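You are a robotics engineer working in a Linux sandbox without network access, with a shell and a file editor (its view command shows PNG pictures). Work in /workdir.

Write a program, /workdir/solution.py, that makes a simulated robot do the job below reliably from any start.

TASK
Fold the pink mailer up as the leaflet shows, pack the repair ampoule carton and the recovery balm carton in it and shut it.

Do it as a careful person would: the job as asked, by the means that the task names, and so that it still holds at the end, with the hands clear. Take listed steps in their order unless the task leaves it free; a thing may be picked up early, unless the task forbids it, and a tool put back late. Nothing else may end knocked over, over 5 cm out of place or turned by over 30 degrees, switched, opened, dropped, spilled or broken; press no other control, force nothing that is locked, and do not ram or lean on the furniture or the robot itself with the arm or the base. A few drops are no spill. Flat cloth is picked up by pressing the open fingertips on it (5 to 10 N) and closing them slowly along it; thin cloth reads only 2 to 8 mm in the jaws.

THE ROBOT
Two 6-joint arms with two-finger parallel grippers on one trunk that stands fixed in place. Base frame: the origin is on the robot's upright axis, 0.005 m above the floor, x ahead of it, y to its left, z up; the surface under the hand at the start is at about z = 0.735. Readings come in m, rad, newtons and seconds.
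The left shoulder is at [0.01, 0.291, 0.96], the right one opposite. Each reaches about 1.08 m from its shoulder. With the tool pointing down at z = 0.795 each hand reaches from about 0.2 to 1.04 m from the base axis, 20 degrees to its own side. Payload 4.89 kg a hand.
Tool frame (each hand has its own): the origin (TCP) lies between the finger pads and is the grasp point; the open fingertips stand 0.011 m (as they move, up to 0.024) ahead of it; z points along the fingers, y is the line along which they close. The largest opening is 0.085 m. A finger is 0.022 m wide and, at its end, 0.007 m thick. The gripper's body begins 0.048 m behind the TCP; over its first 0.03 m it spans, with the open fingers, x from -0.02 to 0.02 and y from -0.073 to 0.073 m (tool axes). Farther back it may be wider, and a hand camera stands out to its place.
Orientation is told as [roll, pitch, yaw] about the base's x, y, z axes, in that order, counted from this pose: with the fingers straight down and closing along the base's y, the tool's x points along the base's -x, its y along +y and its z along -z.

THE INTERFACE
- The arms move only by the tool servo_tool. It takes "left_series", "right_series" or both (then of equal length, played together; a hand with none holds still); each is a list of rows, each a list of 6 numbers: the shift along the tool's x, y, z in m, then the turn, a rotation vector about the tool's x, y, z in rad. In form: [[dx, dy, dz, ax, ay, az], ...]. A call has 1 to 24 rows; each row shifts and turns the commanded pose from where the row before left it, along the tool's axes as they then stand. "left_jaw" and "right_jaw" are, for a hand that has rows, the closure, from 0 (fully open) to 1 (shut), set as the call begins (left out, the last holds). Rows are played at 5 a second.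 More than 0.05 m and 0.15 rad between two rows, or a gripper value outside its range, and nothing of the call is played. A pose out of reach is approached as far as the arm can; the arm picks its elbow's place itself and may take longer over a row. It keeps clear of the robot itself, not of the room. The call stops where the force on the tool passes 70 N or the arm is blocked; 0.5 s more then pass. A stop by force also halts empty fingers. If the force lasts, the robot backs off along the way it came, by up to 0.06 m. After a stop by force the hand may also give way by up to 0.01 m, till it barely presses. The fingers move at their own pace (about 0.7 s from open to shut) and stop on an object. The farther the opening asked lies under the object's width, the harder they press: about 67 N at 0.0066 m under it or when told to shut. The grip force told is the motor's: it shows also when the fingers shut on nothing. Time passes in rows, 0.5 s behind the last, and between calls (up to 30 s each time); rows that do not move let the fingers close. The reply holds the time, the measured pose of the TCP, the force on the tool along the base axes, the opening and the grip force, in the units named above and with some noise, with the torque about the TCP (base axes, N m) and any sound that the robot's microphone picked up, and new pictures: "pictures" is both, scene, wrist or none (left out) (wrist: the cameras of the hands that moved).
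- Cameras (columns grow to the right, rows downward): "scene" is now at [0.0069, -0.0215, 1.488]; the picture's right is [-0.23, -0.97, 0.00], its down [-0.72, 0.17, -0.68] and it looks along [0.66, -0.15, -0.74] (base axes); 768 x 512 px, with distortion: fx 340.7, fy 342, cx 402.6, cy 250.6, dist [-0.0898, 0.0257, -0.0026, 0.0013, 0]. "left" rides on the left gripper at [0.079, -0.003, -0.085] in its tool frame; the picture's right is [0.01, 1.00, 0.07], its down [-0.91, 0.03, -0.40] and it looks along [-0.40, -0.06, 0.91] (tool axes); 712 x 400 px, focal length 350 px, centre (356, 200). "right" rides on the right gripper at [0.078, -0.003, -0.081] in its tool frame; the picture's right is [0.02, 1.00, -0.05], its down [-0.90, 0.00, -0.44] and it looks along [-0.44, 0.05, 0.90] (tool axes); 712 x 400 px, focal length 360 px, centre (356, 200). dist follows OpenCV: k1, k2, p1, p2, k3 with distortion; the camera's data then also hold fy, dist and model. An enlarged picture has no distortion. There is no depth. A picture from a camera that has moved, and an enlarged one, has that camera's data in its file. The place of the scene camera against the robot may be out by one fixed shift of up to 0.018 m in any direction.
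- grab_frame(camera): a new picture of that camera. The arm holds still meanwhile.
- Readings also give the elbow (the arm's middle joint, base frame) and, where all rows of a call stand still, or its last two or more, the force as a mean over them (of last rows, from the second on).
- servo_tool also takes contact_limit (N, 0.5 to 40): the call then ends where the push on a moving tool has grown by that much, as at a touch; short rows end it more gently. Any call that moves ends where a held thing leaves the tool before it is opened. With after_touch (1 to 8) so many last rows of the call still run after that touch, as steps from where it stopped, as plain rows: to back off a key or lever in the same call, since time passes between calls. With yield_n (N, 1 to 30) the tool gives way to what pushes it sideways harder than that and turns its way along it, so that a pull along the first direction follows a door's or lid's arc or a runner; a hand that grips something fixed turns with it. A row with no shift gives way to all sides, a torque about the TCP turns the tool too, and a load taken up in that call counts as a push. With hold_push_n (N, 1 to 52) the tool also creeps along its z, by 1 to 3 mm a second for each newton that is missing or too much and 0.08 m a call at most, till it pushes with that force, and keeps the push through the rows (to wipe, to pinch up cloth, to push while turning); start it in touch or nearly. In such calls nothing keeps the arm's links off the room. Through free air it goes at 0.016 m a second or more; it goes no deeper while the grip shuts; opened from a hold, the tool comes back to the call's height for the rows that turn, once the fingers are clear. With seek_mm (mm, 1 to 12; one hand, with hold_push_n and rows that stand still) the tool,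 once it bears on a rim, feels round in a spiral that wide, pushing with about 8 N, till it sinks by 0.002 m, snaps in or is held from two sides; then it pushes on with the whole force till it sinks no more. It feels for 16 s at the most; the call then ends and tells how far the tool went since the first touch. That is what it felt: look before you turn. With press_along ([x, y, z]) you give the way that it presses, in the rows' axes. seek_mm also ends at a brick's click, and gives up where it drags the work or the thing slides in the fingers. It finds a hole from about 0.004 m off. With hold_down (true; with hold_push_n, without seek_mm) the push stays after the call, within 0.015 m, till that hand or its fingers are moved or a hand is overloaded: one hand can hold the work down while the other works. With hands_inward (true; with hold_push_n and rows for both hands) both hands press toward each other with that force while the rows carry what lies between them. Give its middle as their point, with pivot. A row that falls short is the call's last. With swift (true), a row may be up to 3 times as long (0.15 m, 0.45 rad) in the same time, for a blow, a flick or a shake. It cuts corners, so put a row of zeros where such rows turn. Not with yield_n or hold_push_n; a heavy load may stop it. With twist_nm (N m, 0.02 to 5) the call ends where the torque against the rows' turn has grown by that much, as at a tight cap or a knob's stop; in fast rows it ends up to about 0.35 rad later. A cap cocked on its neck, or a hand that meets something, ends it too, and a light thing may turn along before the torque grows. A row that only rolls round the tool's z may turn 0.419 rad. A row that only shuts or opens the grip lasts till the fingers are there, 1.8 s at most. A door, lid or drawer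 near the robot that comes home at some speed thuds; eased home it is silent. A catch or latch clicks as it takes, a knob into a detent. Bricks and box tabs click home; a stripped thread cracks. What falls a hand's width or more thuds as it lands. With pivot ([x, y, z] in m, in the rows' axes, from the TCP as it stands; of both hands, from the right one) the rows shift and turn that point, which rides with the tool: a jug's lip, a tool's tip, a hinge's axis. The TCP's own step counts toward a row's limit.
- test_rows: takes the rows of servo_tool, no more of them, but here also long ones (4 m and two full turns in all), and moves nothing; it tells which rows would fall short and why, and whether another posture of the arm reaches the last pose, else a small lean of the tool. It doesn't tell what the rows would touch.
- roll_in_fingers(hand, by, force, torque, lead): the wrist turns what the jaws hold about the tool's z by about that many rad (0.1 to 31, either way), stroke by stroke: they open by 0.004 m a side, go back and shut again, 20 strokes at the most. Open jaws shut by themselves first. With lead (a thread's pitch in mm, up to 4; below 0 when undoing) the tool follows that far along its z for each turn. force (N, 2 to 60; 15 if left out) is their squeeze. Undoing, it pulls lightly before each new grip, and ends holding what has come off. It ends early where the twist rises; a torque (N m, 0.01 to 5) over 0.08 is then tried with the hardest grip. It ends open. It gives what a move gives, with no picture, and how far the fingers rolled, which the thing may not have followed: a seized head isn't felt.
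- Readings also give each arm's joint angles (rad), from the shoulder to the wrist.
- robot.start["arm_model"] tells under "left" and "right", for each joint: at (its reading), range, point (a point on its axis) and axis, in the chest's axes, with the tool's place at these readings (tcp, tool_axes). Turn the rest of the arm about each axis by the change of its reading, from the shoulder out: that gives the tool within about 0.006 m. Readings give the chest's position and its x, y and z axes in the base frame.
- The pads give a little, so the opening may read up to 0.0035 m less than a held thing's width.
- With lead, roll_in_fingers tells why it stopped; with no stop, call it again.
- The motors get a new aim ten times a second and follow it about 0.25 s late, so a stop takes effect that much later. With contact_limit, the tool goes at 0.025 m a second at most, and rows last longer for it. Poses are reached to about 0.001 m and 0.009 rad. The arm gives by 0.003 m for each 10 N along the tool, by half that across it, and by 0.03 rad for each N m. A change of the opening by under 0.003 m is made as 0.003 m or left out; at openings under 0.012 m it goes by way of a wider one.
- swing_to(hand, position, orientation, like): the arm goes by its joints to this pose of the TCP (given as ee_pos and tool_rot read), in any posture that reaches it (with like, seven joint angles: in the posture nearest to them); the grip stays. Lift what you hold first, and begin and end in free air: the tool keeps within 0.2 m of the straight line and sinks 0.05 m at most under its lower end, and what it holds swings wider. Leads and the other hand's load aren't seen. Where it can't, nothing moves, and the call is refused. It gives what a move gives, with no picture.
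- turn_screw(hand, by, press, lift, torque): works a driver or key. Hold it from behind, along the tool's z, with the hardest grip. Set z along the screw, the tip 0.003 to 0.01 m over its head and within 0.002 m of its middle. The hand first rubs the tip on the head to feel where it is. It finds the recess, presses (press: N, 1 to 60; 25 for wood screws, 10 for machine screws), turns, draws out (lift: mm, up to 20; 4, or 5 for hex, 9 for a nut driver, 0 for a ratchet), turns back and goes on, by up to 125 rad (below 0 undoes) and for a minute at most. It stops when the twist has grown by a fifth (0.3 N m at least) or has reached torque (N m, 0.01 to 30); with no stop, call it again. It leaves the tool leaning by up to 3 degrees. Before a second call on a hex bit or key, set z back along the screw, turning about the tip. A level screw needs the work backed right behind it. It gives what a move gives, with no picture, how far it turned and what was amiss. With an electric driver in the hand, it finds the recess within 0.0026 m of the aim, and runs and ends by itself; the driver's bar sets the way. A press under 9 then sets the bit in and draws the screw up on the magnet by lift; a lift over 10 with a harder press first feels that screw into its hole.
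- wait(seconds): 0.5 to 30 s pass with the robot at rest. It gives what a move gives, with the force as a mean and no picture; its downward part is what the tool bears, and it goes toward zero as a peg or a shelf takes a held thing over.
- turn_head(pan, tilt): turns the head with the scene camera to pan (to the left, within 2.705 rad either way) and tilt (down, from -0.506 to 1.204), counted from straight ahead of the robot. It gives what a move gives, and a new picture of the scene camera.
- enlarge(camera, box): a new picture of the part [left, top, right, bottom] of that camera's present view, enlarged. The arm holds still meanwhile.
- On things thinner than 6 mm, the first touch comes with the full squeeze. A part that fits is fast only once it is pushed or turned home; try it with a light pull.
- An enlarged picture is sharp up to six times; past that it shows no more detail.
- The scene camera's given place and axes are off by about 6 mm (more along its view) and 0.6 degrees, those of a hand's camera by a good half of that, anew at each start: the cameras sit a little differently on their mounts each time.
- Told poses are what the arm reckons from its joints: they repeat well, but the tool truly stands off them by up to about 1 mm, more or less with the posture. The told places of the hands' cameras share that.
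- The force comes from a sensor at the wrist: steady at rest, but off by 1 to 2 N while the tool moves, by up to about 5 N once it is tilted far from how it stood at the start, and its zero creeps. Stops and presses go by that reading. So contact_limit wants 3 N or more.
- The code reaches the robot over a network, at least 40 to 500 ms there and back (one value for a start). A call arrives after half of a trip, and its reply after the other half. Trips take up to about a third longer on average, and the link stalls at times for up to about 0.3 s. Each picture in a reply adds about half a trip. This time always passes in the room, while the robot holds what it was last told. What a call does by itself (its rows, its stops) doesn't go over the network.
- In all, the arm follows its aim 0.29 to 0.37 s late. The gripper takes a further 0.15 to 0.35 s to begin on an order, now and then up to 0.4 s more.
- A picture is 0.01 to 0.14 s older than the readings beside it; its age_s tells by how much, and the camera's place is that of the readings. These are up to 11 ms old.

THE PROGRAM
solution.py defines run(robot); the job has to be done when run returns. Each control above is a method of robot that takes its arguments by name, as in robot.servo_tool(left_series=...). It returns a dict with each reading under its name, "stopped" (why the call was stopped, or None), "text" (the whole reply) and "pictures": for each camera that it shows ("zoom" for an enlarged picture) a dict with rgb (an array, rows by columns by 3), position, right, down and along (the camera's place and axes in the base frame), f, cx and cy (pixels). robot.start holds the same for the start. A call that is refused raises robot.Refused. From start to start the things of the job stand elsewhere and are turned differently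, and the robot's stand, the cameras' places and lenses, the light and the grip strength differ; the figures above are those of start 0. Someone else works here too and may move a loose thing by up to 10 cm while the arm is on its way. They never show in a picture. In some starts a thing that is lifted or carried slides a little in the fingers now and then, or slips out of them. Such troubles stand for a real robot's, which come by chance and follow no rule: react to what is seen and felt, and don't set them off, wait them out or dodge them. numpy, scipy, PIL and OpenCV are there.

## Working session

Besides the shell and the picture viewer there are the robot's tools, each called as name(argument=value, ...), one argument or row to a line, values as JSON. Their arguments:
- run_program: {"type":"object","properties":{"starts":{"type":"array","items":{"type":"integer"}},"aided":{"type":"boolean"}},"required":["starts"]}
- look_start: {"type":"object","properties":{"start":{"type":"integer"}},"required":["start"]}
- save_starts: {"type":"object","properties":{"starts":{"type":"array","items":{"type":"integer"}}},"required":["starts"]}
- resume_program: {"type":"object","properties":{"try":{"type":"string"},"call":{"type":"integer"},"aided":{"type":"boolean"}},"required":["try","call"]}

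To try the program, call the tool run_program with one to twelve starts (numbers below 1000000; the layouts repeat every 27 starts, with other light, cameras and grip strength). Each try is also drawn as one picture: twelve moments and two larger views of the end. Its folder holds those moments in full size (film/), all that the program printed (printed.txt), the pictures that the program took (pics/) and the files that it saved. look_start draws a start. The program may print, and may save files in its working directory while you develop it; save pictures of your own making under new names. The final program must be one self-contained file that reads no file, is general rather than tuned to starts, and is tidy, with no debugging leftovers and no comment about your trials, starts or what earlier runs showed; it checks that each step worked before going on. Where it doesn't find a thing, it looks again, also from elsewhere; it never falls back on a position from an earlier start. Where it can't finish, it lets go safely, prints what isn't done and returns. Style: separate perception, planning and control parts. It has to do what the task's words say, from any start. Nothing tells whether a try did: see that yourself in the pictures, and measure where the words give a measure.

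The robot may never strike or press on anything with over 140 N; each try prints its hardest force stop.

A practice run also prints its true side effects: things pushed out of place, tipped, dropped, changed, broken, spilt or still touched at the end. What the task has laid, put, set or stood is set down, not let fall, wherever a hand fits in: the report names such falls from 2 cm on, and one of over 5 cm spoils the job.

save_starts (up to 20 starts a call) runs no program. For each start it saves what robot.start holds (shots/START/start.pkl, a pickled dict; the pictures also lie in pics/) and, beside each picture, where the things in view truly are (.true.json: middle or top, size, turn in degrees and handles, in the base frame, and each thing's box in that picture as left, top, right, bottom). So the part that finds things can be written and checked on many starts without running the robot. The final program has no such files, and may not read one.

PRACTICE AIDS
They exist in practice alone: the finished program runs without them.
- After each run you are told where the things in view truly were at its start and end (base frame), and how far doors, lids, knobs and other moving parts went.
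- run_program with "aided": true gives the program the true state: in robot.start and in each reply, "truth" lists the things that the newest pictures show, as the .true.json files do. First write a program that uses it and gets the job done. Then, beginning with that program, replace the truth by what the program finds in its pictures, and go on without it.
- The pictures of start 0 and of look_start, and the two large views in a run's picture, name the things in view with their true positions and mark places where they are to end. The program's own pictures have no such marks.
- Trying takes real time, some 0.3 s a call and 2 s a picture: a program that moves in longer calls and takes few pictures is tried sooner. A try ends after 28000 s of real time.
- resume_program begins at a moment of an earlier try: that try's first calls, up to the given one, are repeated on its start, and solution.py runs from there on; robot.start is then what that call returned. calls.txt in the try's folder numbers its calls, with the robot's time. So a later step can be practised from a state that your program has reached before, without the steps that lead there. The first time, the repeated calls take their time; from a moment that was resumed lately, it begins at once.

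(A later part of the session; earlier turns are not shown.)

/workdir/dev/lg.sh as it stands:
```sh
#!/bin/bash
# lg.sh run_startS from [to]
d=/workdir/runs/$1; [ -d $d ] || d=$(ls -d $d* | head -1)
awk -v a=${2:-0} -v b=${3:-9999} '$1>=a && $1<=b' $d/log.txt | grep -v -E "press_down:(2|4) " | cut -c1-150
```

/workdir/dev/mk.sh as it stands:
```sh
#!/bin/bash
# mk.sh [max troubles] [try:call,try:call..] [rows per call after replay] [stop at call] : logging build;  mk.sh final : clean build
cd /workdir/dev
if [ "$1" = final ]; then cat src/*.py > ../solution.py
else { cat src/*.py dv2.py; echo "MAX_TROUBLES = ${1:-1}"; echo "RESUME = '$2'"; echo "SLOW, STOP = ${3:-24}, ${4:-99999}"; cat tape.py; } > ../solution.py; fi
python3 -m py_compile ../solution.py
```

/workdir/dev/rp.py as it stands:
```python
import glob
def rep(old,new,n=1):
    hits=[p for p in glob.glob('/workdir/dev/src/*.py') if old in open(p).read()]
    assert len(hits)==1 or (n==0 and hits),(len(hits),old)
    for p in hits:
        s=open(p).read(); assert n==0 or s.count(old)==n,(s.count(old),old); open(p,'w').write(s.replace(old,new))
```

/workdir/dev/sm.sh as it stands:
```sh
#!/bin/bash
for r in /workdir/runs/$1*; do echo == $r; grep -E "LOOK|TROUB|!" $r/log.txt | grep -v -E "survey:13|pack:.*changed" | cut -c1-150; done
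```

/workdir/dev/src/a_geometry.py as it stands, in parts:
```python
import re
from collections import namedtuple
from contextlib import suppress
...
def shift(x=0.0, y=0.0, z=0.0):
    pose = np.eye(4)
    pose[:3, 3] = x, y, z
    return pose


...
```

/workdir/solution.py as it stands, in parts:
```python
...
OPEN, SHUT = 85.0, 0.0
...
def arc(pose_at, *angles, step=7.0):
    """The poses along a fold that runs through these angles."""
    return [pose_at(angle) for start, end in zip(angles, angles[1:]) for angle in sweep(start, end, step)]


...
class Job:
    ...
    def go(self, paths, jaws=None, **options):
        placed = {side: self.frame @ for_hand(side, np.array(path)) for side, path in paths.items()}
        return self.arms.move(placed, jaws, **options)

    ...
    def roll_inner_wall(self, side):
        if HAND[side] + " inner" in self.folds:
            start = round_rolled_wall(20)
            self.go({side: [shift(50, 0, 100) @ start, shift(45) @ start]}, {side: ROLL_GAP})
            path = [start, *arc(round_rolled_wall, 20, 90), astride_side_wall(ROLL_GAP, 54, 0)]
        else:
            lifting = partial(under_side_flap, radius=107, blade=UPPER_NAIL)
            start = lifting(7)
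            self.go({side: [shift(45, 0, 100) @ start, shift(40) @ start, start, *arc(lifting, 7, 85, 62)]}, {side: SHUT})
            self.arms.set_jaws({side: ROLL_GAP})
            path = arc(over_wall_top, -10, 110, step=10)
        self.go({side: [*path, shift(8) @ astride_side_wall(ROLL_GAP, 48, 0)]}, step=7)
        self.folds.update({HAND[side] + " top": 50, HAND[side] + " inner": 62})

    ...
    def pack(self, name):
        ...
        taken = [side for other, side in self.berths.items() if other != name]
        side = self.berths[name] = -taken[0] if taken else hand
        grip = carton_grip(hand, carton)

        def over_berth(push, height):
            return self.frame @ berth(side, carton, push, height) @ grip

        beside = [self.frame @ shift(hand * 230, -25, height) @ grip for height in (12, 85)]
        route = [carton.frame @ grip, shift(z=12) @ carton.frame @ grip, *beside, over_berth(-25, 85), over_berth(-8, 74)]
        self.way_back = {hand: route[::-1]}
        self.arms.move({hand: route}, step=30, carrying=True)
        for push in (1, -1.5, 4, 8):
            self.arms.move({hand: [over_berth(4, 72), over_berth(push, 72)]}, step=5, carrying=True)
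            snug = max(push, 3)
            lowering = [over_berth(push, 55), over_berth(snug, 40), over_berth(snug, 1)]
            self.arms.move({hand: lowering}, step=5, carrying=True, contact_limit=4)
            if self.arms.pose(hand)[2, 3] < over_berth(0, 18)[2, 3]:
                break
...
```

run_program(
  starts=[35,38,57,61,64,55],
  aided=true,
)

```text
start 35: the program ran to its end; ended at 698 s after 308 calls; force stops 0; side effects: none; picture: runs/068_start35/film.png
truly, at the start (base frame, m): pink mailer middle [0.702, -0.077, 0.74], turned -111.0 degrees; repair ampoule carton middle [0.835, 0.183, 0.748], turned -113.0 degrees; pink mailer inside top [0.706, -0.079, 0.742], turned -111.0 degrees; recovery balm carton middle [0.66, -0.506, 0.748], turned -105.0 degrees; pink mailer right inner wall middle [0.632, -0.256, 0.74], turned to 0.0 degrees (shut 90.0, open 0.0); pink mailer right wall top middle [0.644, -0.224, 0.74], turned to 0.0 degrees (shut 90.0, open 0.0); pink mailer right outer wall middle [0.657, -0.191, 0.74], turned to -0.0 degrees (shut 90.0, open 0.0); pink mailer right front ear middle [0.583, -0.15, 0.74], turned to -0.0 degrees (shut 90.0, open 0.0); pink mailer left front ear middle [0.664, 0.057, 0.74], turned to -0.0 degrees (shut 90.0, open 0.0); pink mailer right back ear middle [0.74, -0.212, 0.74], turned to 0.0 degrees (shut 90.0, open 0.0); pink mailer left inner wall middle [0.772, 0.101, 0.74], turned to 0.0 degrees (shut 90.0, open 0.0); pink mailer left wall top middle [0.76, 0.069, 0.74], turned to 0.0 degrees (shut 90.0, open 0.0); pink mailer left outer wall middle [0.747, 0.037, 0.74], turned to -0.0 degrees (shut 90.0, open 0.0); pink mailer right lid wing middle [0.822, -0.235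, 0.74], turned to 0.0 degrees (shut 90.0, open 0.0); pink mailer front wall middle [0.623, -0.046, 0.74], turned to 0.0 degrees (shut 90.0, open 0.0); blue plug middle [0.704, -0.658, 0.745], turned 73.0 degrees
truly, at the end (base frame, m): pink mailer middle [0.634, -0.053, 0.74], turned -97.0 degrees; repair ampoule carton middle [0.646, -0.022, 0.751], turned -97.0 degrees; pink mailer inside top [0.638, -0.053, 0.742], turned -97.0 degrees; pink mailer left wall top middle [0.646, 0.034, 0.803], turned to 93.8 degrees (shut 90.0, open 0.0); pink mailer right wall top middle [0.623, -0.14, 0.803], turned to 88.7 degrees (shut 90.0, open 0.0); pink mailer left outer wall middle [0.646, 0.037, 0.772], turned to 89.6 degrees (shut 90.0, open 0.0); pink mailer right front ear middle [0.593, -0.136, 0.771], turned to 89.5 degrees (shut 90.0, open 0.0); pink mailer right outer wall middle [0.622, -0.143, 0.772], turned to 89.6 degrees (shut 90.0, open 0.0); pink mailer left inner wall middle [0.645, 0.03, 0.772], turned to 85.5 degrees (shut 90.0, open 0.0); pink mailer left lid wing middle [0.645, 0.024, 0.778], turned to 94.7 degrees (shut 90.0, open 0.0); pink mailer right inner wall middle [0.623, -0.136, 0.772], turned to 90.6 degrees (shut 90.0, open 0.0); pink mailer right lid wing middle [0.625, -0.13, 0.778], turned to 94.3 degrees (shut 90.0, open 0.0); pink mailer right back ear middle [0.652, -0.144, 0.77], turned to 89.5 degrees (shut 90.0, open 0.0); pink mailer lid middle [0.635, -0.053, 0.801], turned to 91.3 degrees (shut 90.0, open 0.0); pink mailer front wall middle [0.58, -0.046, 0.771], turned to 89.3 degrees (shut 90.0, open 0.0); pink mailer tuck flap middle [0.583, -0.046, 0.771], turned to 88.3 degrees (shut 90.0, open 0.0)
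truly, parts that move: pink mailer right inner wall turns from 90 (shut) to 0 (open) degrees: 0 at the start, 0 to 110.7 on the way, 90.6 at the end; pink mailer right wall top turns from 90 (shut) to 0 (open) degrees: 0 at the start, 0 to 99.6 on the way, 88.7 at the end; pink mailer right outer wall turns from 90 (shut) to 0 (open) degrees: -0 at the start, -0.2 to 91.6 on the way, 89.6 at the end; pink mailer right front ear turns from 90 (shut) to 0 (open) degrees: -0 at the start, -0 to 141.8 on the way, 89.5 at the end; pink mailer left front ear turns from 90 (shut) to 0 (open) degrees: -0 at the start, -0 to 146.6 on the way, 89.5 at the end; pink mailer right back ear turns from 90 (shut) to 0 (open) degrees: 0 at the start, 0 to 140.5 on the way, 89.5 at the end; pink mailer left inner wall turns from 90 (shut) to 0 (open) degrees: 0 at the start, 0 to 98.7 on the way, 85.5 at the end; pink mailer left wall top turns from 90 (shut) to 0 (open) degrees: 0 at the start, 0 to 99.3 on the way, 93.8 at the end
Trouble trying to shut the lid: the tuck flap did not pass the front wall
at call 284
The mailer is folded, packed and shut.

start 38: the program ran to its end; ended at 649 s after 287 calls; force stops 0; side effects: none; picture: runs/068_start38/film.png
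truly, at the start (base frame, m): pink mailer middle [0.668, 0.162, 0.75], turned -51.0 degrees; repair ampoule carton middle [0.653, 0.434, 0.758], turned -43.0 degrees; pink mailer inside top [0.671, 0.165, 0.752], turned -51.0 degrees; recovery balm carton middle [0.777, -0.161, 0.758], turned -92.0 degrees; pink mailer left lid wing middle [0.734, 0.349, 0.75], turned to 0.0 degrees (shut 90.0, open 0.0); pink mailer left back ear middle [0.663, 0.302, 0.75], turned to 0.0 degrees (shut 90.0, open 0.0); pink mailer left inner wall middle [0.547, 0.311, 0.75], turned to 0.0 degrees (shut 90.0, open 0.0); pink mailer right front ear middle [0.673, 0.023, 0.75], turned to -0.0 degrees (shut 90.0, open 0.0); pink mailer left wall top middle [0.568, 0.284, 0.75], turned to 0.0 degrees (shut 90.0, open 0.0); pink mailer left outer wall middle [0.59, 0.257, 0.75], turned to -0.0 degrees (shut 90.0, open 0.0); pink mailer front wall middle [0.601, 0.109, 0.75], turned to 0.0 degrees (shut 90.0, open 0.0); pink mailer lid middle [0.799, 0.269, 0.75], turned to -0.0 degrees (shut 90.0, open 0.0); pink mailer back wall middle [0.734, 0.216, 0.75], turned to -0.0 degrees (shut 90.0, open 0.0); pink mailer right outer wall middle [0.745, 0.067, 0.75], turned to -0.0 degrees (shut 90.0, open 0.0); pink mailer tuck flap middle [0.861, 0.32, 0.75], turned to -0.0 degrees (shut 90.0, open 0.0); pink mailer right wall top middle [0.767, 0.04, 0.75], turned to 0.0 degrees (shut 90.0, open 0.0)
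truly, at the end (base frame, m): pink mailer middle [0.641, 0.105, 0.75], turned -91.0 degrees; pink mailer right wall top middle [0.64, 0.017, 0.813], turned to 86.9 degrees (shut 90.0, open 0.0); pink mailer left wall top middle [0.643, 0.193, 0.813], turned to 91.0 degrees (shut 90.0, open 0.0); pink mailer right front ear middle [0.609, 0.018, 0.781], turned to 89.5 degrees (shut 90.0, open 0.0); pink mailer right outer wall middle [0.64, 0.014, 0.782], turned to 89.6 degrees (shut 90.0, open 0.0); pink mailer left outer wall middle [0.643, 0.196, 0.782], turned to 89.6 degrees (shut 90.0, open 0.0); pink mailer right inner wall middle [0.64, 0.021, 0.783], turned to 92.5 degrees (shut 90.0, open 0.0); pink mailer left inner wall middle [0.643, 0.189, 0.782], turned to 88.4 degrees (shut 90.0, open 0.0); pink mailer right lid wing middle [0.641, 0.028, 0.788], turned to 97.1 degrees (shut 90.0, open 0.0); pink mailer left lid wing middle [0.644, 0.182, 0.788], turned to 95.4 degrees (shut 90.0, open 0.0); pink mailer lid middle [0.642, 0.105, 0.811], turned to 91.3 degrees (shut 90.0, open 0.0); pink mailer front wall middle [0.587, 0.106, 0.781], turned to 89.2 degrees (shut 90.0, open 0.0); pink mailer tuck flap middle [0.59, 0.106, 0.781], turned to 88.3 degrees (shut 90.0, open 0.0); pink mailer back wall middle [0.695, 0.104, 0.782], turned to 91.2 degrees (shut 90.0, open 0.0); blue plug middle [0.944, -0.335, 0.755], turned 97.0 degrees; yellow plug middle [0.965, -0.314, 0.755], turned 99.0 degrees
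truly, parts that move: pink mailer left lid wing turns from 90 (shut) to 0 (open) degrees: 0 at the start, -0.7 to 172 on the way, 95.4 at the end; pink mailer left back ear turns from 90 (shut) to 0 (open) degrees: 0 at the start, 0 to 140.5 on the way, 89.5 at the end; pink mailer left inner wall turns from 90 (shut) to 0 (open) degrees: 0 at the start, 0 to 99 on the way, 88.4 at the end; pink mailer right front ear turns from 90 (shut) to 0 (open) degrees: -0 at the start, -0 to 143 on the way, 89.5 at the end; pink mailer left wall top turns from 90 (shut) to 0 (open) degrees: 0 at the start, 0 to 99.2 on the way, 91 at the end; pink mailer left outer wall turns from 90 (shut) to 0 (open) degrees: -0 at the start, -0 to 93.6 on the way, 89.6 at the end; pink mailer front wall turns from 90 (shut) to 0 (open) degrees: 0 at the start, -3.2 to 90.7 on the way, 89.2 at the end; pink mailer lid turns from 90 (shut) to 0 (open) degrees: -0 at the start, -2.7 to 91.3 on the way, 91.3 at the end
The mailer is folded, packed and shut.

start 57: the program ran to its end; ended at 637 s after 289 calls; force stops 0; side effects: none; picture: runs/068_start57/film.png
truly, at the start (base frame, m): pink mailer middle [0.779, 0.139, 0.746], turned -48.0 degrees; repair ampoule carton middle [0.829, 0.451, 0.754], turned -64.0 degrees; pink mailer inside top [0.782, 0.141, 0.747], turned -48.0 degrees; recovery balm carton middle [0.928, -0.174, 0.754], turned -89.0 degrees; pink mailer left inner wall middle [0.651, 0.28, 0.746], turned to 0.0 degrees (shut 90.0, open 0.0); pink mailer left wall top middle [0.674, 0.255, 0.746], turned to 0.0 degrees (shut 90.0, open 0.0); pink mailer left back ear middle [0.767, 0.278, 0.746], turned to 0.0 degrees (shut 90.0, open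 0.0); pink mailer left lid wing middle [0.836, 0.329, 0.746], turned to 0.0 degrees (shut 90.0, open 0.0); pink mailer left outer wall middle [0.697, 0.229, 0.746], turned to -0.0 degrees (shut 90.0, open 0.0); pink mailer front wall middle [0.716, 0.081, 0.746], turned to 0.0 degrees (shut 90.0, open 0.0); pink mailer left front ear middle [0.642, 0.164, 0.746], turned to -0.0 degrees (shut 90.0, open 0.0); pink mailer right front ear middle [0.792, 0.0, 0.746], turned to -0.0 degrees (shut 90.0, open 0.0)
truly, at the end (base frame, m): pink mailer middle [0.748, 0.079, 0.746], turned -79.0 degrees; pink mailer right wall top middle [0.765, -0.007, 0.809], turned to 88.5 degrees (shut 90.0, open 0.0); pink mailer left wall top middle [0.73, 0.165, 0.808], turned to 92.8 degrees (shut 90.0, open 0.0); pink mailer right front ear middle [0.735, -0.013, 0.776], turned to 89.5 degrees (shut 90.0, open 0.0); pink mailer left front ear middle [0.7, 0.159, 0.776], turned to 89.5 degrees (shut 90.0, open 0.0); pink mailer right outer wall middle [0.766, -0.01, 0.777], turned to 89.6 degrees (shut 90.0, open 0.0); pink mailer left outer wall middle [0.73, 0.169, 0.777], turned to 89.6 degrees (shut 90.0, open 0.0); pink mailer right inner wall middle [0.764, -0.003, 0.778], turned to 90.9 degrees (shut 90.0, open 0.0); pink mailer right lid wing middle [0.764, 0.003, 0.783], turned to 94.1 degrees (shut 90.0, open 0.0); pink mailer left inner wall middle [0.731, 0.162, 0.777], turned to 86.5 degrees (shut 90.0, open 0.0); pink mailer left lid wing middle [0.733, 0.155, 0.783], turned to 95.5 degrees (shut 90.0, open 0.0); blue plug middle [0.997, -0.364, 0.751], turned 94.0 degrees; pink mailer lid middle [0.748, 0.079, 0.806], turned to 91.4 degrees (shut 90.0, open 0.0);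 yellow plug middle [1.02, -0.345, 0.751], turned 95.0 degrees; blue plug middle [1.0, -0.39, 0.751], turned 92.0 degrees; pink mailer front wall middle [0.694, 0.069, 0.777], turned to 89.3 degrees (shut 90.0, open 0.0)
truly, parts that move: pink mailer left inner wall turns from 90 (shut) to 0 (open) degrees: 0 at the start, 0 to 108.9 on the way, 86.5 at the end; pink mailer left wall top turns from 90 (shut) to 0 (open) degrees: 0 at the start, 0 to 99.1 on the way, 92.8 at the end; pink mailer left back ear turns from 90 (shut) to 0 (open) degrees: 0 at the start, 0 to 143.5 on the way, 89.5 at the end; pink mailer left lid wing turns from 90 (shut) to 0 (open) degrees: 0 at the start, 0 to 172 on the way, 95.5 at the end; pink mailer left outer wall turns from 90 (shut) to 0 (open) degrees: -0 at the start, -0.1 to 93.3 on the way, 89.6 at the end; pink mailer front wall turns from 90 (shut) to 0 (open) degrees: 0 at the start, -3.1 to 90.3 on the way, 89.3 at the end; pink mailer left front ear turns from 90 (shut) to 0 (open) degrees: -0 at the start, -0 to 142.4 on the way, 89.5 at the end; pink mailer right front ear turns from 90 (shut) to 0 (open) degrees: -0 at the start, -0 to 146 on the way, 89.5 at the end
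The mailer is folded, packed and shut.

start 61: the program ran to its end; ended at 617 s after 282 calls; force stops 0; side effects: none; picture: runs/068_start61/film.png
truly, at the start (base frame, m): pink mailer middle [0.713, -0.043, 0.735], turned -119.0 degrees; repair ampoule carton middle [0.824, 0.283, 0.743], turned -72.0 degrees; pink mailer inside top [0.716, -0.045, 0.736], turned -119.0 degrees; recovery balm carton middle [0.73, -0.323, 0.743], turned -127.0 degrees; pink mailer right inner wall middle [0.619, -0.21, 0.735], turned to 0.0 degrees (shut 90.0, open 0.0); pink mailer right wall top middle [0.636, -0.181, 0.735], turned to 0.0 degrees (shut 90.0, open 0.0); pink mailer right outer wall middle [0.653, -0.15, 0.735], turned to -0.0 degrees (shut 90.0, open 0.0); pink mailer right front ear middle [0.585, -0.099, 0.735], turned to -0.0 degrees (shut 90.0, open 0.0); pink mailer right back ear middle [0.732, -0.181, 0.735], turned to 0.0 degrees (shut 90.0, open 0.0); pink mailer right lid wing middle [0.811, -0.216, 0.735], turned to 0.0 degrees (shut 90.0, open 0.0); pink mailer front wall middle [0.638, -0.002, 0.735], turned to 0.0 degrees (shut 90.0, open 0.0); pink mailer back wall middle [0.787, -0.085, 0.735], turned to -0.0 degrees (shut 90.0, open 0.0); pink mailer lid middle [0.86, -0.126, 0.735], turned to -0.0 degrees (shut 90.0, open 0.0); pink mailer left front ear middle [0.693, 0.095, 0.735], turned to -0.0 degrees (shut 90.0, open 0.0); pink mailer left outer wall middle [0.772, 0.064, 0.735], turned to -0.0 degrees (shut 90.0, open 0.0); pink mailer tuck flap middle [0.93, -0.165, 0.735], turned to -0.0 degrees (shut 90.0, open 0.0)
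truly, at the end (base frame, m): pink mailer middle [0.687, -0.002, 0.735], turned -97.0 degrees; repair ampoule carton middle [0.697, 0.031, 0.746], turned -97.0 degrees; pink mailer inside top [0.691, -0.003, 0.736], turned -97.0 degrees; pink mailer left wall top middle [0.697, 0.085, 0.797], turned to 93.3 degrees (shut 90.0, open 0.0); pink mailer right wall top middle [0.676, -0.089, 0.797], turned to 93.3 degrees (shut 90.0, open 0.0); pink mailer left front ear middle [0.667, 0.089, 0.765], turned to 89.5 degrees (shut 90.0, open 0.0); pink mailer right front ear middle [0.646, -0.085, 0.765], turned to 89.5 degrees (shut 90.0, open 0.0); pink mailer left outer wall middle [0.698, 0.088, 0.766], turned to 89.6 degrees (shut 90.0, open 0.0); pink mailer right outer wall middle [0.676, -0.093, 0.766], turned to 89.6 degrees (shut 90.0, open 0.0); pink mailer left inner wall middle [0.697, 0.081, 0.766], turned to 86.1 degrees (shut 90.0, open 0.0); pink mailer right inner wall middle [0.677, -0.085, 0.766], turned to 86.0 degrees (shut 90.0, open 0.0); pink mailer left lid wing middle [0.697, 0.075, 0.772], turned to 94.6 degrees (shut 90.0, open 0.0); pink mailer right lid wing middle [0.679, -0.078, 0.772], turned to 98.8 degrees (shut 90.0, open 0.0); pink mailer right back ear middle [0.706, -0.093, 0.764], turned to 89.5 degrees (shut 90.0, open 0.0); pink mailer lid middle [0.687, -0.002, 0.795], turned to 91.5 degrees (shut 90.0, open 0.0); pink mailer front wall middle [0.633, 0.004, 0.766], turned to 89.3 degrees (shut 90.0, open 0.0)
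truly, parts that move: pink mailer right inner wall turns from 90 (shut) to 0 (open) degrees: 0 at the start, 0 to 106.2 on the way, 86 at the end; pink mailer right wall top turns from 90 (shut) to 0 (open) degrees: 0 at the start, 0 to 99.6 on the way, 93.3 at the end; pink mailer right outer wall turns from 90 (shut) to 0 (open) degrees: -0 at the start, -0.1 to 92.3 on the way, 89.6 at the end; pink mailer right front ear turns from 90 (shut) to 0 (open) degrees: -0 at the start, -0 to 142.9 on the way, 89.5 at the end; pink mailer right back ear turns from 90 (shut) to 0 (open) degrees: 0 at the start, 0 to 137.7 on the way, 89.5 at the end; pink mailer right lid wing turns from 90 (shut) to 0 (open) degrees: 0 at the start, -2.6 to 172 on the way, 98.8 at the end; pink mailer front wall turns from 90 (shut) to 0 (open) degrees: 0 at the start, -3.3 to 91 on the way, 89.3 at the end; pink mailer back wall turns from 90 (shut) to 0 (open) degrees: -0 at the start, -0.5 to 102.4 on the way, 91.1 at the end
The mailer is folded, packed and shut.

start 64: the program ran to its end; ended at 630 s after 281 calls; force stops 0; side effects: none; picture: runs/068_start64/film.png
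truly, at the start (base frame, m): pink mailer middle [0.757, -0.015, 0.736], turned -84.0 degrees; repair ampoule carton middle [0.885, 0.3, 0.745], turned -120.0 degrees; pink mailer inside top [0.761, -0.015, 0.738], turned -84.0 degrees; recovery balm carton middle [0.8, -0.387, 0.744], turned -98.0 degrees; pink mailer right inner wall middle [0.778, -0.206, 0.736], turned to 0.0 degrees (shut 90.0, open 0.0); pink mailer right wall top middle [0.774, -0.172, 0.736], turned to 0.0 degrees (shut 90.0, open 0.0); pink mailer right front ear middle [0.685, -0.135, 0.736], turned to -0.0 degrees (shut 90.0, open 0.0); pink mailer right outer wall middle [0.77, -0.137, 0.736], turned to -0.0 degrees (shut 90.0, open 0.0); blue plug middle [0.827, -0.55, 0.741], turned 74.0 degrees; yellow plug middle [0.854, -0.538, 0.741], turned 75.0 degrees; red plug middle [0.881, -0.526, 0.741], turned -86.0 degrees; blue plug middle [0.822, -0.575, 0.741], turned 73.0 degrees; green plug middle [0.909, -0.515, 0.741], turned -95.0 degrees; pink mailer right back ear middle [0.853, -0.117, 0.736], turned to 0.0 degrees (shut 90.0, open 0.0); orange plug middle [0.936, -0.503, 0.741], turned 75.0 degrees; yellow plug middle [0.844, -0.595, 0.741], turned -76.0 degrees
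truly, at the end (base frame, m): pink mailer middle [0.723, 0.004, 0.736], turned -95.0 degrees; repair ampoule carton middle [0.733, 0.038, 0.748], turned -95.0 degrees; pink mailer inside top [0.727, 0.004, 0.738], turned -95.0 degrees; pink mailer left wall top middle [0.731, 0.092, 0.799], turned to 93.5 degrees (shut 90.0, open 0.0); pink mailer right wall top middle [0.715, -0.083, 0.799], turned to 92.2 degrees (shut 90.0, open 0.0); pink mailer left outer wall middle [0.731, 0.095, 0.768], turned to 89.6 degrees (shut 90.0, open 0.0); pink mailer right front ear middle [0.685, -0.08, 0.767], turned to 89.5 degrees (shut 90.0, open 0.0); pink mailer right outer wall middle [0.715, -0.086, 0.768], turned to 89.6 degrees (shut 90.0, open 0.0); pink mailer left inner wall middle [0.73, 0.088, 0.768], turned to 85.8 degrees (shut 90.0, open 0.0); pink mailer right inner wall middle [0.716, -0.079, 0.768], turned to 87.1 degrees (shut 90.0, open 0.0); pink mailer left lid wing middle [0.731, 0.081, 0.774], turned to 96.1 degrees (shut 90.0, open 0.0); pink mailer right lid wing middle [0.718, -0.072, 0.774], turned to 96.1 degrees (shut 90.0, open 0.0); pink mailer right back ear middle [0.745, -0.085, 0.766], turned to 89.5 degrees (shut 90.0, open 0.0); pink mailer lid middle [0.724, 0.004, 0.797], turned to 91.5 degrees (shut 90.0, open 0.0); pink mailer front wall middle [0.669, 0.009, 0.768], turned to 89.3 degrees (shut 90.0, open 0.0); pink mailer tuck flap middle [0.672, 0.009, 0.767], turned to 88.1 degrees (shut 90.0, open 0.0)
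truly, parts that move: pink mailer right inner wall turns from 90 (shut) to 0 (open) degrees: 0 at the start, 0 to 102 on the way, 87.1 at the end; pink mailer right wall top turns from 90 (shut) to 0 (open) degrees: 0 at the start, 0 to 99.5 on the way, 92.2 at the end; pink mailer right front ear turns from 90 (shut) to 0 (open) degrees: -0 at the start, -0 to 143.2 on the way, 89.5 at the end; pink mailer right outer wall turns from 90 (shut) to 0 (open) degrees: -0 at the start, -0.2 to 91.7 on the way, 89.6 at the end; pink mailer right back ear turns from 90 (shut) to 0 (open) degrees: 0 at the start, 0 to 139.2 on the way, 89.5 at the end; pink mailer left outer wall turns from 90 (shut) to 0 (open) degrees: -0 at the start, -0 to 93.3 on the way, 89.6 at the end; pink mailer left wall top turns from 90 (shut) to 0 (open) degrees: 0 at the start, 0 to 99.4 on the way, 93.5 at the end; pink mailer left back ear turns from 90 (shut) to 0 (open) degrees: 0 at the start, 0 to 144.4 on the way, 89.5 at the end
The mailer is folded, packed and shut.

start 55: the program ran to its end; ended at 658 s after 287 calls; force stops 0; side effects: none; picture: runs/068_start55/film.png
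truly, at the start (base frame, m): pink mailer middle [0.778, 0.111, 0.744], turned -73.0 degrees; repair ampoule carton middle [0.782, 0.454, 0.752], turned -56.0 degrees; pink mailer inside top [0.782, 0.112, 0.745], turned -73.0 degrees; recovery balm carton middle [0.91, -0.185, 0.752], turned -84.0 degrees; pink mailer right front ear middle [0.729, -0.02, 0.744], turned to -0.0 degrees (shut 90.0, open 0.0); pink mailer right inner wall middle [0.833, -0.073, 0.744], turned to 0.0 degrees (shut 90.0, open 0.0); pink mailer right wall top middle [0.823, -0.04, 0.744], turned to 0.0 degrees (shut 90.0, open 0.0); pink mailer right outer wall middle [0.813, -0.007, 0.744], turned to -0.0 degrees (shut 90.0, open 0.0); pink mailer left front ear middle [0.666, 0.193, 0.744], turned to -0.0 degrees (shut 90.0, open 0.0); pink mailer left inner wall middle [0.724, 0.294, 0.744], turned to 0.0 degrees (shut 90.0, open 0.0); pink mailer front wall middle [0.697, 0.086, 0.744], turned to 0.0 degrees (shut 90.0, open 0.0); pink mailer left wall top middle [0.734, 0.262, 0.744], turned to 0.0 degrees (shut 90.0, open 0.0); pink mailer left outer wall middle [0.744, 0.228, 0.744], turned to -0.0 degrees (shut 90.0, open 0.0); pink mailer right back ear middle [0.891, 0.028, 0.744], turned to 0.0 degrees (shut 90.0, open 0.0)
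truly, at the end (base frame, m): pink mailer middle [0.737, 0.068, 0.744], turned -77.0 degrees; pink mailer right wall top middle [0.756, -0.017, 0.806], turned to 93.7 degrees (shut 90.0, open 0.0); pink mailer left wall top middle [0.717, 0.154, 0.807], turned to 93.0 degrees (shut 90.0, open 0.0); pink mailer right outer wall middle [0.757, -0.02, 0.775], turned to 89.6 degrees (shut 90.0, open 0.0); pink mailer left front ear middle [0.687, 0.147, 0.774], turned to 89.5 degrees (shut 90.0, open 0.0); pink mailer left outer wall middle [0.716, 0.157, 0.775], turned to 89.6 degrees (shut 90.0, open 0.0); pink mailer right inner wall middle [0.755, -0.013, 0.775], turned to 85.6 degrees (shut 90.0, open 0.0); pink mailer right lid wing middle [0.755, -0.006, 0.781], turned to 97.6 degrees (shut 90.0, open 0.0); pink mailer left inner wall middle [0.718, 0.15, 0.775], turned to 86.3 degrees (shut 90.0, open 0.0); pink mailer left lid wing middle [0.721, 0.144, 0.781], turned to 95.4 degrees (shut 90.0, open 0.0); pink mailer lid middle [0.737, 0.069, 0.804], turned to 91.5 degrees (shut 90.0, open 0.0); blue plug middle [1.024, -0.312, 0.749], turned 100.0 degrees; pink mailer front wall middle [0.684, 0.056, 0.775], turned to 89.3 degrees (shut 90.0, open 0.0); pink mailer tuck flap middle [0.687, 0.057, 0.774], turned to 88.1 degrees (shut 90.0, open 0.0); blue plug middle [1.03, -0.337, 0.749], turned 98.0 degrees; yellow plug middle [1.045, -0.29, 0.749], turned 100.0 degrees
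truly, parts that move: pink mailer right front ear turns from 90 (shut) to 0 (open) degrees: -0 at the start, -0 to 144.2 on the way, 89.5 at the end; pink mailer right inner wall turns from 90 (shut) to 0 (open) degrees: 0 at the start, 0 to 100.4 on the way, 85.6 at the end; pink mailer right wall top turns from 90 (shut) to 0 (open) degrees: 0 at the start, 0 to 99.6 on the way, 93.7 at the end; pink mailer right outer wall turns from 90 (shut) to 0 (open) degrees: -0 at the start, -0 to 92.8 on the way, 89.6 at the end; pink mailer left front ear turns from 90 (shut) to 0 (open) degrees: -0 at the start, -0 to 142.2 on the way, 89.5 at the end; pink mailer left inner wall turns from 90 (shut) to 0 (open) degrees: 0 at the start, 0 to 108.5 on the way, 86.3 at the end; pink mailer front wall turns from 90 (shut) to 0 (open) degrees: 0 at the start, -3.2 to 90.4 on the way, 89.3 at the end; pink mailer left wall top turns from 90 (shut) to 0 (open) degrees: 0 at the start, 0 to 99.6 on the way, 93 at the end
The mailer is folded, packed and shut.
```

```bash
cd /workdir/dev; cp -r src old/src_068; ls /workdir/pics | head -50; ls /workdir/runs | head -12; ls /workdir/runs/00[12]*/pics | head -30; ./lg.sh 068_start35 262 300
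```

```text
leaf.png
m.png
n.png
starts.png
002_start0
003_start0
004_start0
005_start0
006_start0
007_start0
008_start0
009_start0
010_start0
011_start0
012_start0
013_start0
000_left.json
000_left.png
000_right.json
000_right.png
000_scene.json
000_scene.png
001_zoom.json
001_zoom.png
002_zoom.json
002_zoom.png
003_zoom.json
003_zoom.png
004_zoom.json
004_zoom.png
005_zoom.json
005_zoom.png
006_zoom.json
006_zoom.png
007_zoom.json
007_zoom.png
008_zoom.json
008_zoom.png
009_zoom.json
009_zoom.png
010_zoom.json
010_zoom.png
011_zoom.json
011_zoom.png
262 fold_wing:10 r0,1,2 w70 RWg=94 @1,0,0 y0.5 
263 fold_wing:11 r0,1,2 w70  @1,0,0 y0.2 
264 park:6 r-1,0,1 w70  @1,0,0 y0.4 
265 LOOK rwing:89  @0,-1,0 y0.3
266 carry:2 l0,-1,-1 w3  @0,-1,0 y0.3 
267 let_go:3 l-1,-1,-1 w30  @0,-1,0 y0.3 
268 let_go:4 l-1,-1,-1 w30  @0,-1,0 y0.3 
269 park:6 l0,0,0 w30  @0,-1,0 y0.2 
270 LOOK rwing:85  @0,0,0 y0.2
271 look_at_lid:2 r0,1,2 w85  @0,-1,0 y0.3 
273 park:6 r0,0,1 w85  @0,0,0 y0.2 
273 LOOK LID 2 true None
274 press_lid:5 l-1,-1,0 w0 r0,1,2 w50  @0,0,0 y0.3 
275 press_lid:8 l-1,-1,0 w0  @0,0,0 y0.3 
276 lead_tuck_in:5 r-1,0,6 w50 L=4 TF=110 @0,0,0 y0.5 
277 lead_tuck_in:6 r-1,0,5 w34 TF=116 @0,0,0 y0.6 
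278 lead_tuck_in:7 r0,1,4 w34 L=44 @1,2,0 y0.6 
279 lead_tuck_in:8 r-1,0,3 w35 L=64 @0,2,0 y0.9 !STOP row 8 (right hand): the force on the tool changed by as muc
280 lead_tuck_in:9 r0,1,2 w34 L=48 TF=70 @-2,-2,0 y0.9 
282 release_lid:1 r0,1,1 w34 L=33 TF=67 @-4,-10,0 y2.5 
283 release_lid:2 l0,-1,0 w0 r0,1,1 w34  @-4,-10,0 y2.5 
284 park:6 l-1,0,0 w0 r-1,1,1 w34  @-4,-10,0 y2.2 
284 TROUBLE the tuck flap did not pass the front wall
285 withdraw:9 l0,0,0 w16 r-1,1,1 w50  @-4,-10,0 y2.2 
286 park:6 l0,0,0 w16 r-1,1,1 w50  @-4,-10,0 y2.2 
288 LOOK back:89 lid:35 tuck:56 front:103  @-1,1,0 y0.7
289 look_at_lid:2 r0,1,3 w85  @-1,0,0 y0.9 
291 park:6 r0,0,1 w85  @-1,1,0 y0.7 
291 LOOK LID 40 true None
292 press_lid:5 l-1,-1,0 w0 r-1,1,2 w50  @-1,0,0 y1.0 
293 press_lid:8 l-1,0,0 w0  @0,0,0 y1.5 
294 lead_tuck_in:5 r-1,-1,3 w50 L=37 TF=116 @1,2,0 y2.8 
295 lead_tuck_in:6 r0,-1,4 w33 L=40 TF=119 @0,2,0 y2.8 
296 lead_tuck_in:7 r0,0,3 w33 L=45 @0,2,0 y2.8 
297 lead_tuck_in:8 r-2,1,8 w33 L=65 @0,2,0 y2.9 
298 lead_tuck_in:9 r0,0,2 w35 TF=105 @-3,0,0 y3.3 
300 press_lid:11 r0,1,1 w35  @-3,0,0 y3.3 
```

View /workdir/runs/068_start57/film.png

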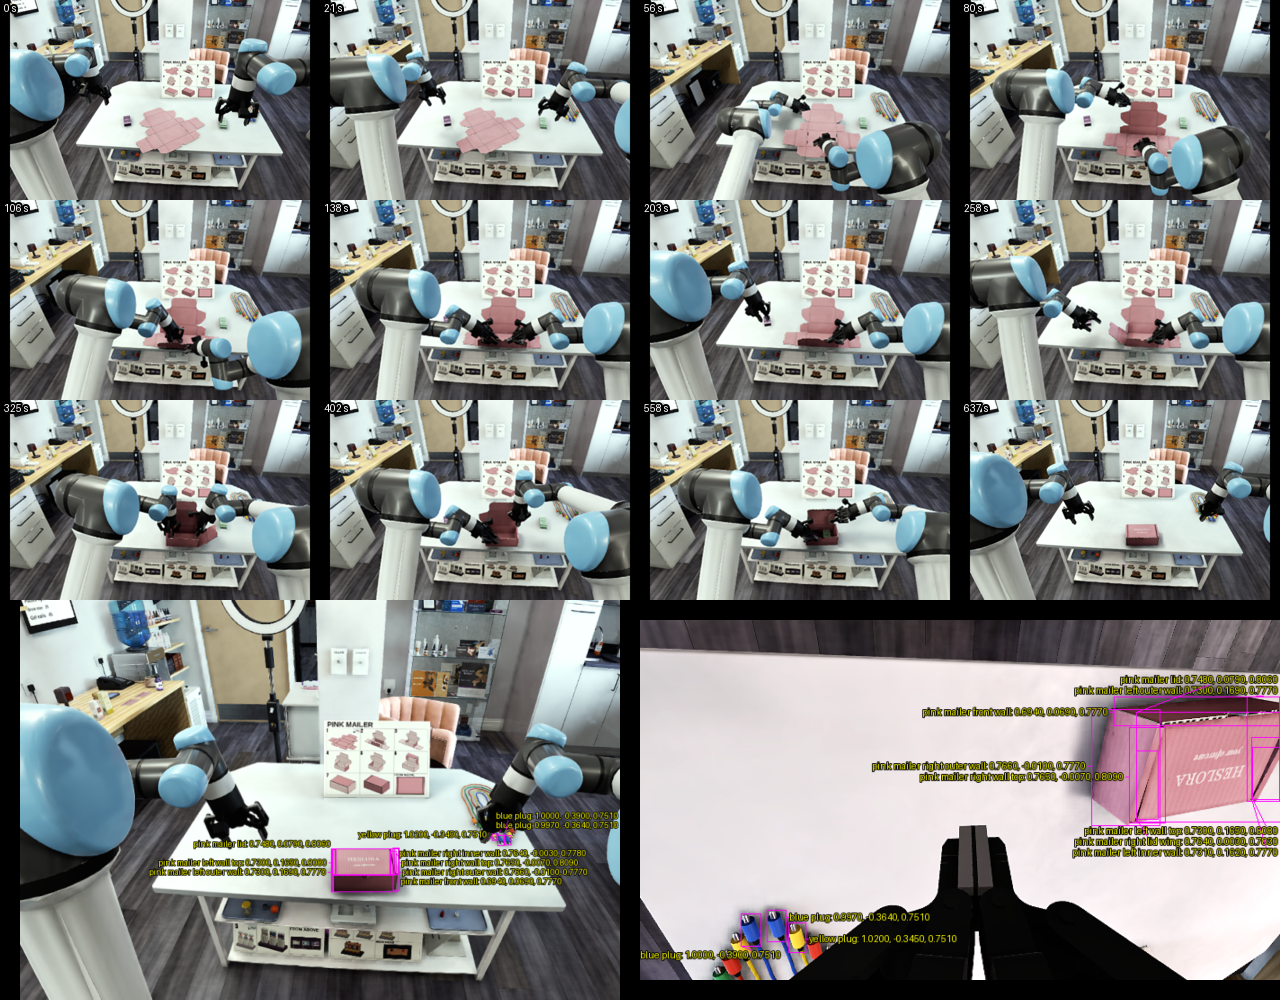

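View /workdir/pics/leaf.png

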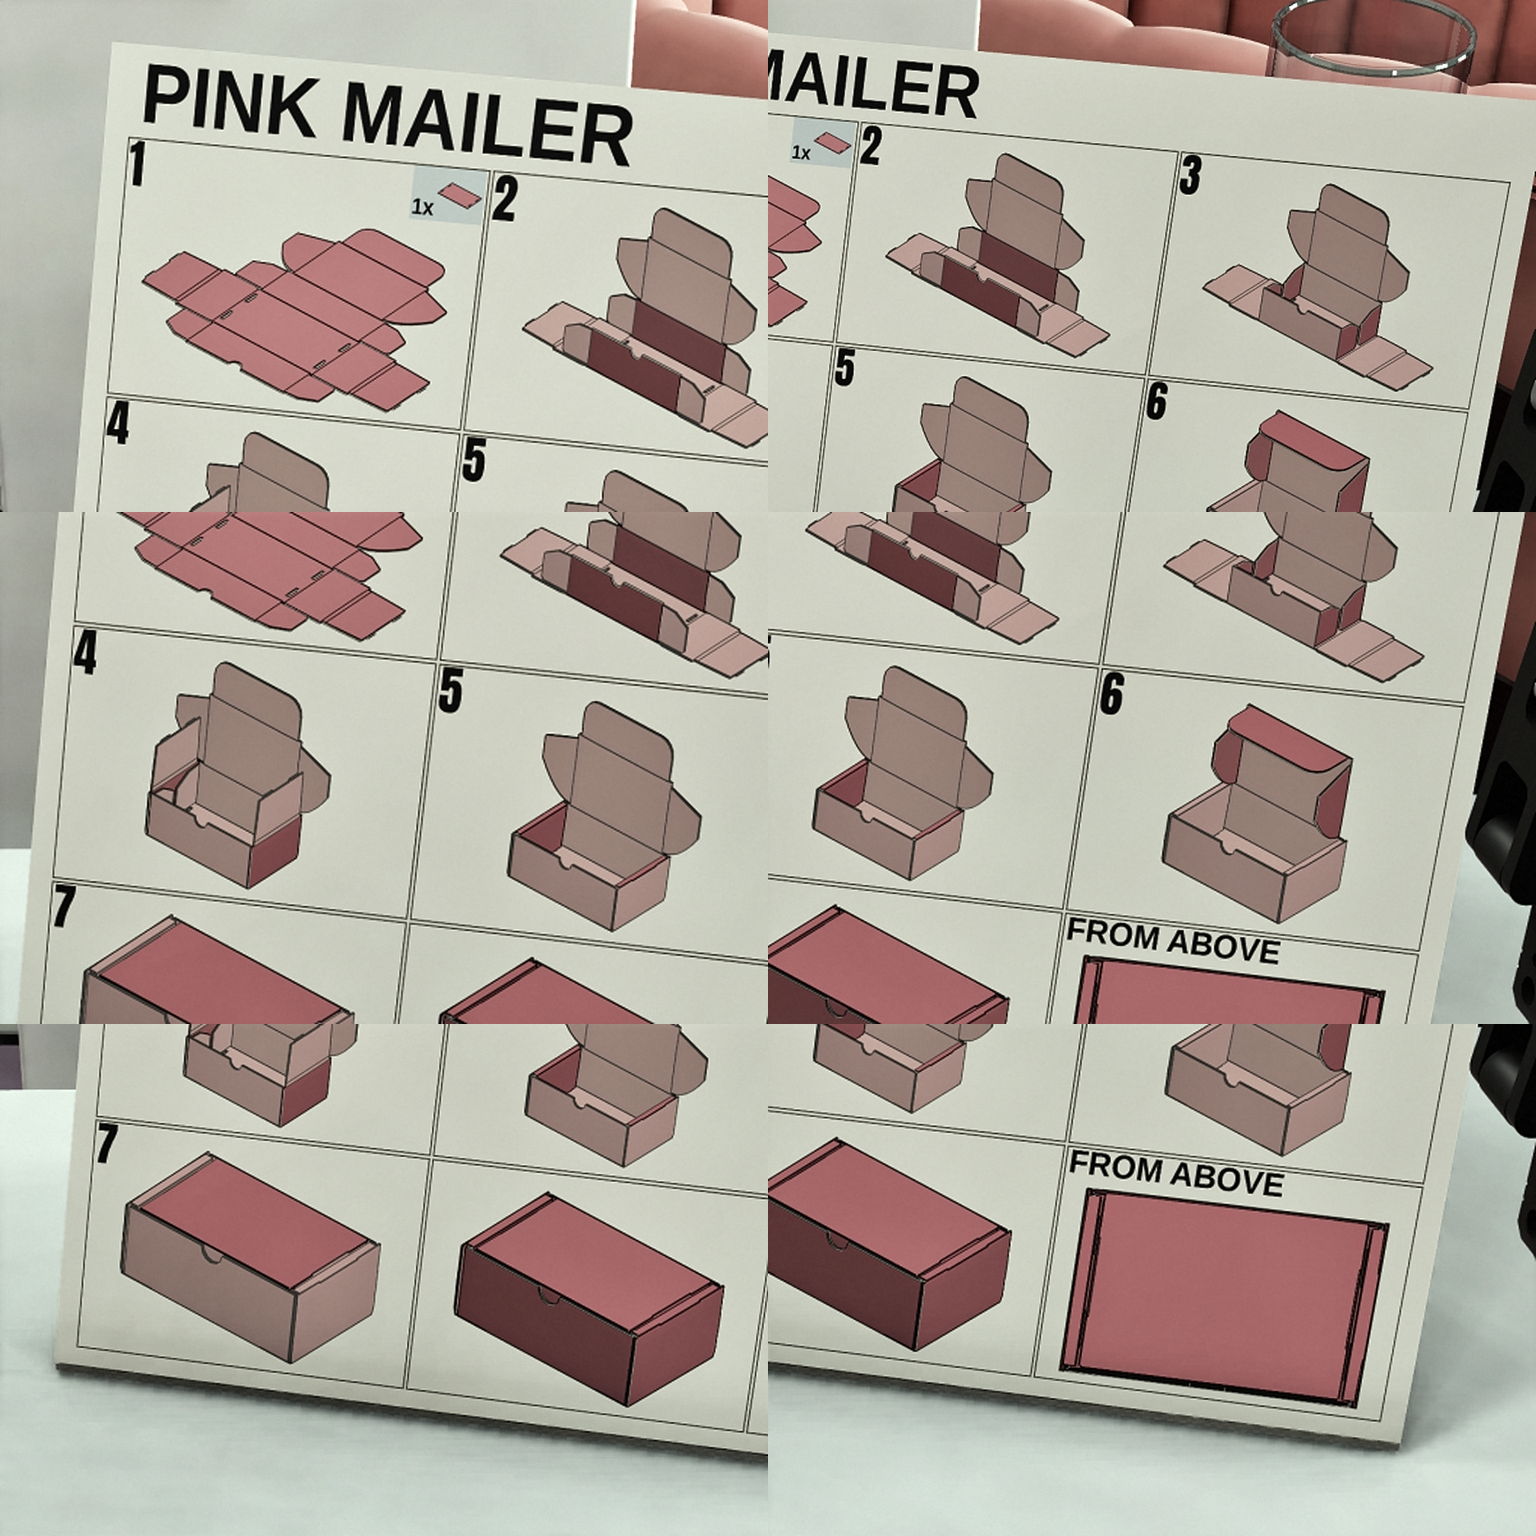

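```bash
cd /workdir/dev; python3 - <<'E'
import cv2,glob,numpy as np
ims=[]
for r in sorted(glob.glob('/workdir/runs/06[478]_*')):
    im=cv2.imread(r+'/film.png')
    if im is None: continue
    ims.append(cv2.resize(im[690:820,270:470],None,fx=1.5,fy=1.5,interpolation=cv2.INTER_CUBIC))
ims=ims[:16]
cv2.imwrite('/workdir/pics/m.png',np.vstack([np.hstack(ims[k:k+4]) for k in range(0,16,4)]))
E
```

```text
(no output)
```

View /workdir/pics/m.png

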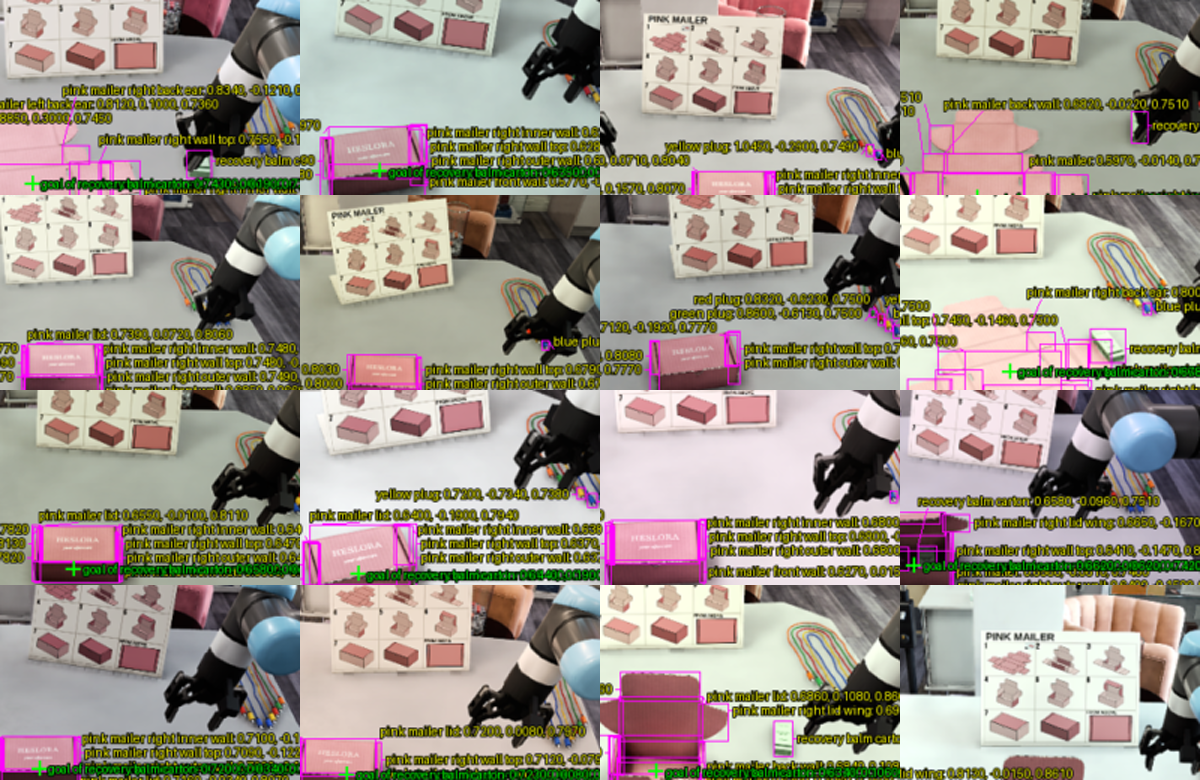

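```bash
cd /workdir/dev; cat src/*.py > /tmp/all.py; python3 - <<'E'
import ast,re,collections
s=open('/tmp/all.py').read(); t=ast.parse(s)
names=[]
for n in ast.walk(t):
    if isinstance(n,(ast.FunctionDef,ast.ClassDef)): names.append(n.name)
for n in t.body:
    if isinstance(n,ast.Assign):
        names+=[x.id for tg in n.targets for x in ast.walk(tg) if isinstance(x,ast.Name)]
    if isinstance(n,(ast.Import,ast.ImportFrom)): names+=[a.asname or a.name for a in n.names]
print([n for n in set(names) if len(re.findall(r'\b'+n+r'\b',s))<2])
for f in ast.walk(t):
    if isinstance(f,ast.FunctionDef):
        used={x.id for x in ast.walk(f) if isinstance(x,ast.Name) and isinstance(x.ctx,ast.Load)}
        st={x.id for x in ast.walk(f) if isinstance(x,ast.Name) and isinstance(x.ctx,ast.Store)}|{a.arg for a in f.args.args}
        if st-used-{'_','self'}: print(f.name,st-used)
for i,l in enumerate(s.split('\n')):
    if len(l)>120: print(i,len(l),l[:60])
E
./sm.sh 068 | grep -E "==|TROUB|reach|LID" | cut -c1-120
```

```text
['run']
1247 122             self.go({side: [shift(45, 0, 100) @ start, shift
1356 122         route = [carton.frame @ grip, shift(z=12) @ carton.f
== /workdir/runs/068_start35
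273 LOOK LID 2 true None
284 TROUBLE the tuck flap did not pass the front wall
291 LOOK LID 40 true None
308 LOOK LID 88 true None
== /workdir/runs/068_start38
270 LOOK LID 2 true None
287 LOOK LID 88 true None
== /workdir/runs/068_start55
270 LOOK LID 2 true None
287 LOOK LID 90 true None
== /workdir/runs/068_start57
271 LOOK LID 0 true None
289 LOOK LID 90 true None
== /workdir/runs/068_start61
265 LOOK LID 2 true None
282 LOOK LID 90 true None
== /workdir/runs/068_start64
264 LOOK LID 2 true None
281 LOOK LID 90 true None
```

```bash
cd /workdir/dev; python3 - <<'E'
from rp import rep
rep('''            self.go({side: [shift(45, 0, 100) @ start, shift(40) @ start, start, *arc(lifting, 7, 85, 62)]}, {side: SHUT})
''','''            approach = [shift(45, 0, 100) @ start, shift(40) @ start, start]
            self.go({side: approach + arc(lifting, 7, 85, 62)}, {side: SHUT})
''')
rep('''        route = [carton.frame @ grip, shift(z=12) @ carton.frame @ grip, *beside, over_berth(-25, 85), over_berth(-8, 74)]
''','''        lifting = [shift(z=height) @ carton.frame @ grip for height in (0, 12)]
        route = [*lifting, *beside, over_berth(-25, 85), over_berth(-8, 74)]
''')
rep('''import re
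from collections''','''"""Folds the pink mailer, packs the two cartons in it and shuts it. Lengths are in mm, angles in degrees."""

import re
from collections''') if not open('src/a_geometry.py').read().startswith('"""') else None
E
head -8 src/a_geometry.py; ./mk.sh final; cp ../solution.py old/final_069.py; cp -r src old/src_069; wc ../solution.py; grep -n -E "open\(|truth|pickle" ../solution.py
```

```text
"""Folds the pink mailer, packs the two cartons in it and shuts it. Lengths are in mm, angles in degrees."""

import re
from collections import namedtuple
from contextlib import suppress
from functools import partial

import cv2
 1502  7964 67347 ../solution.py
```

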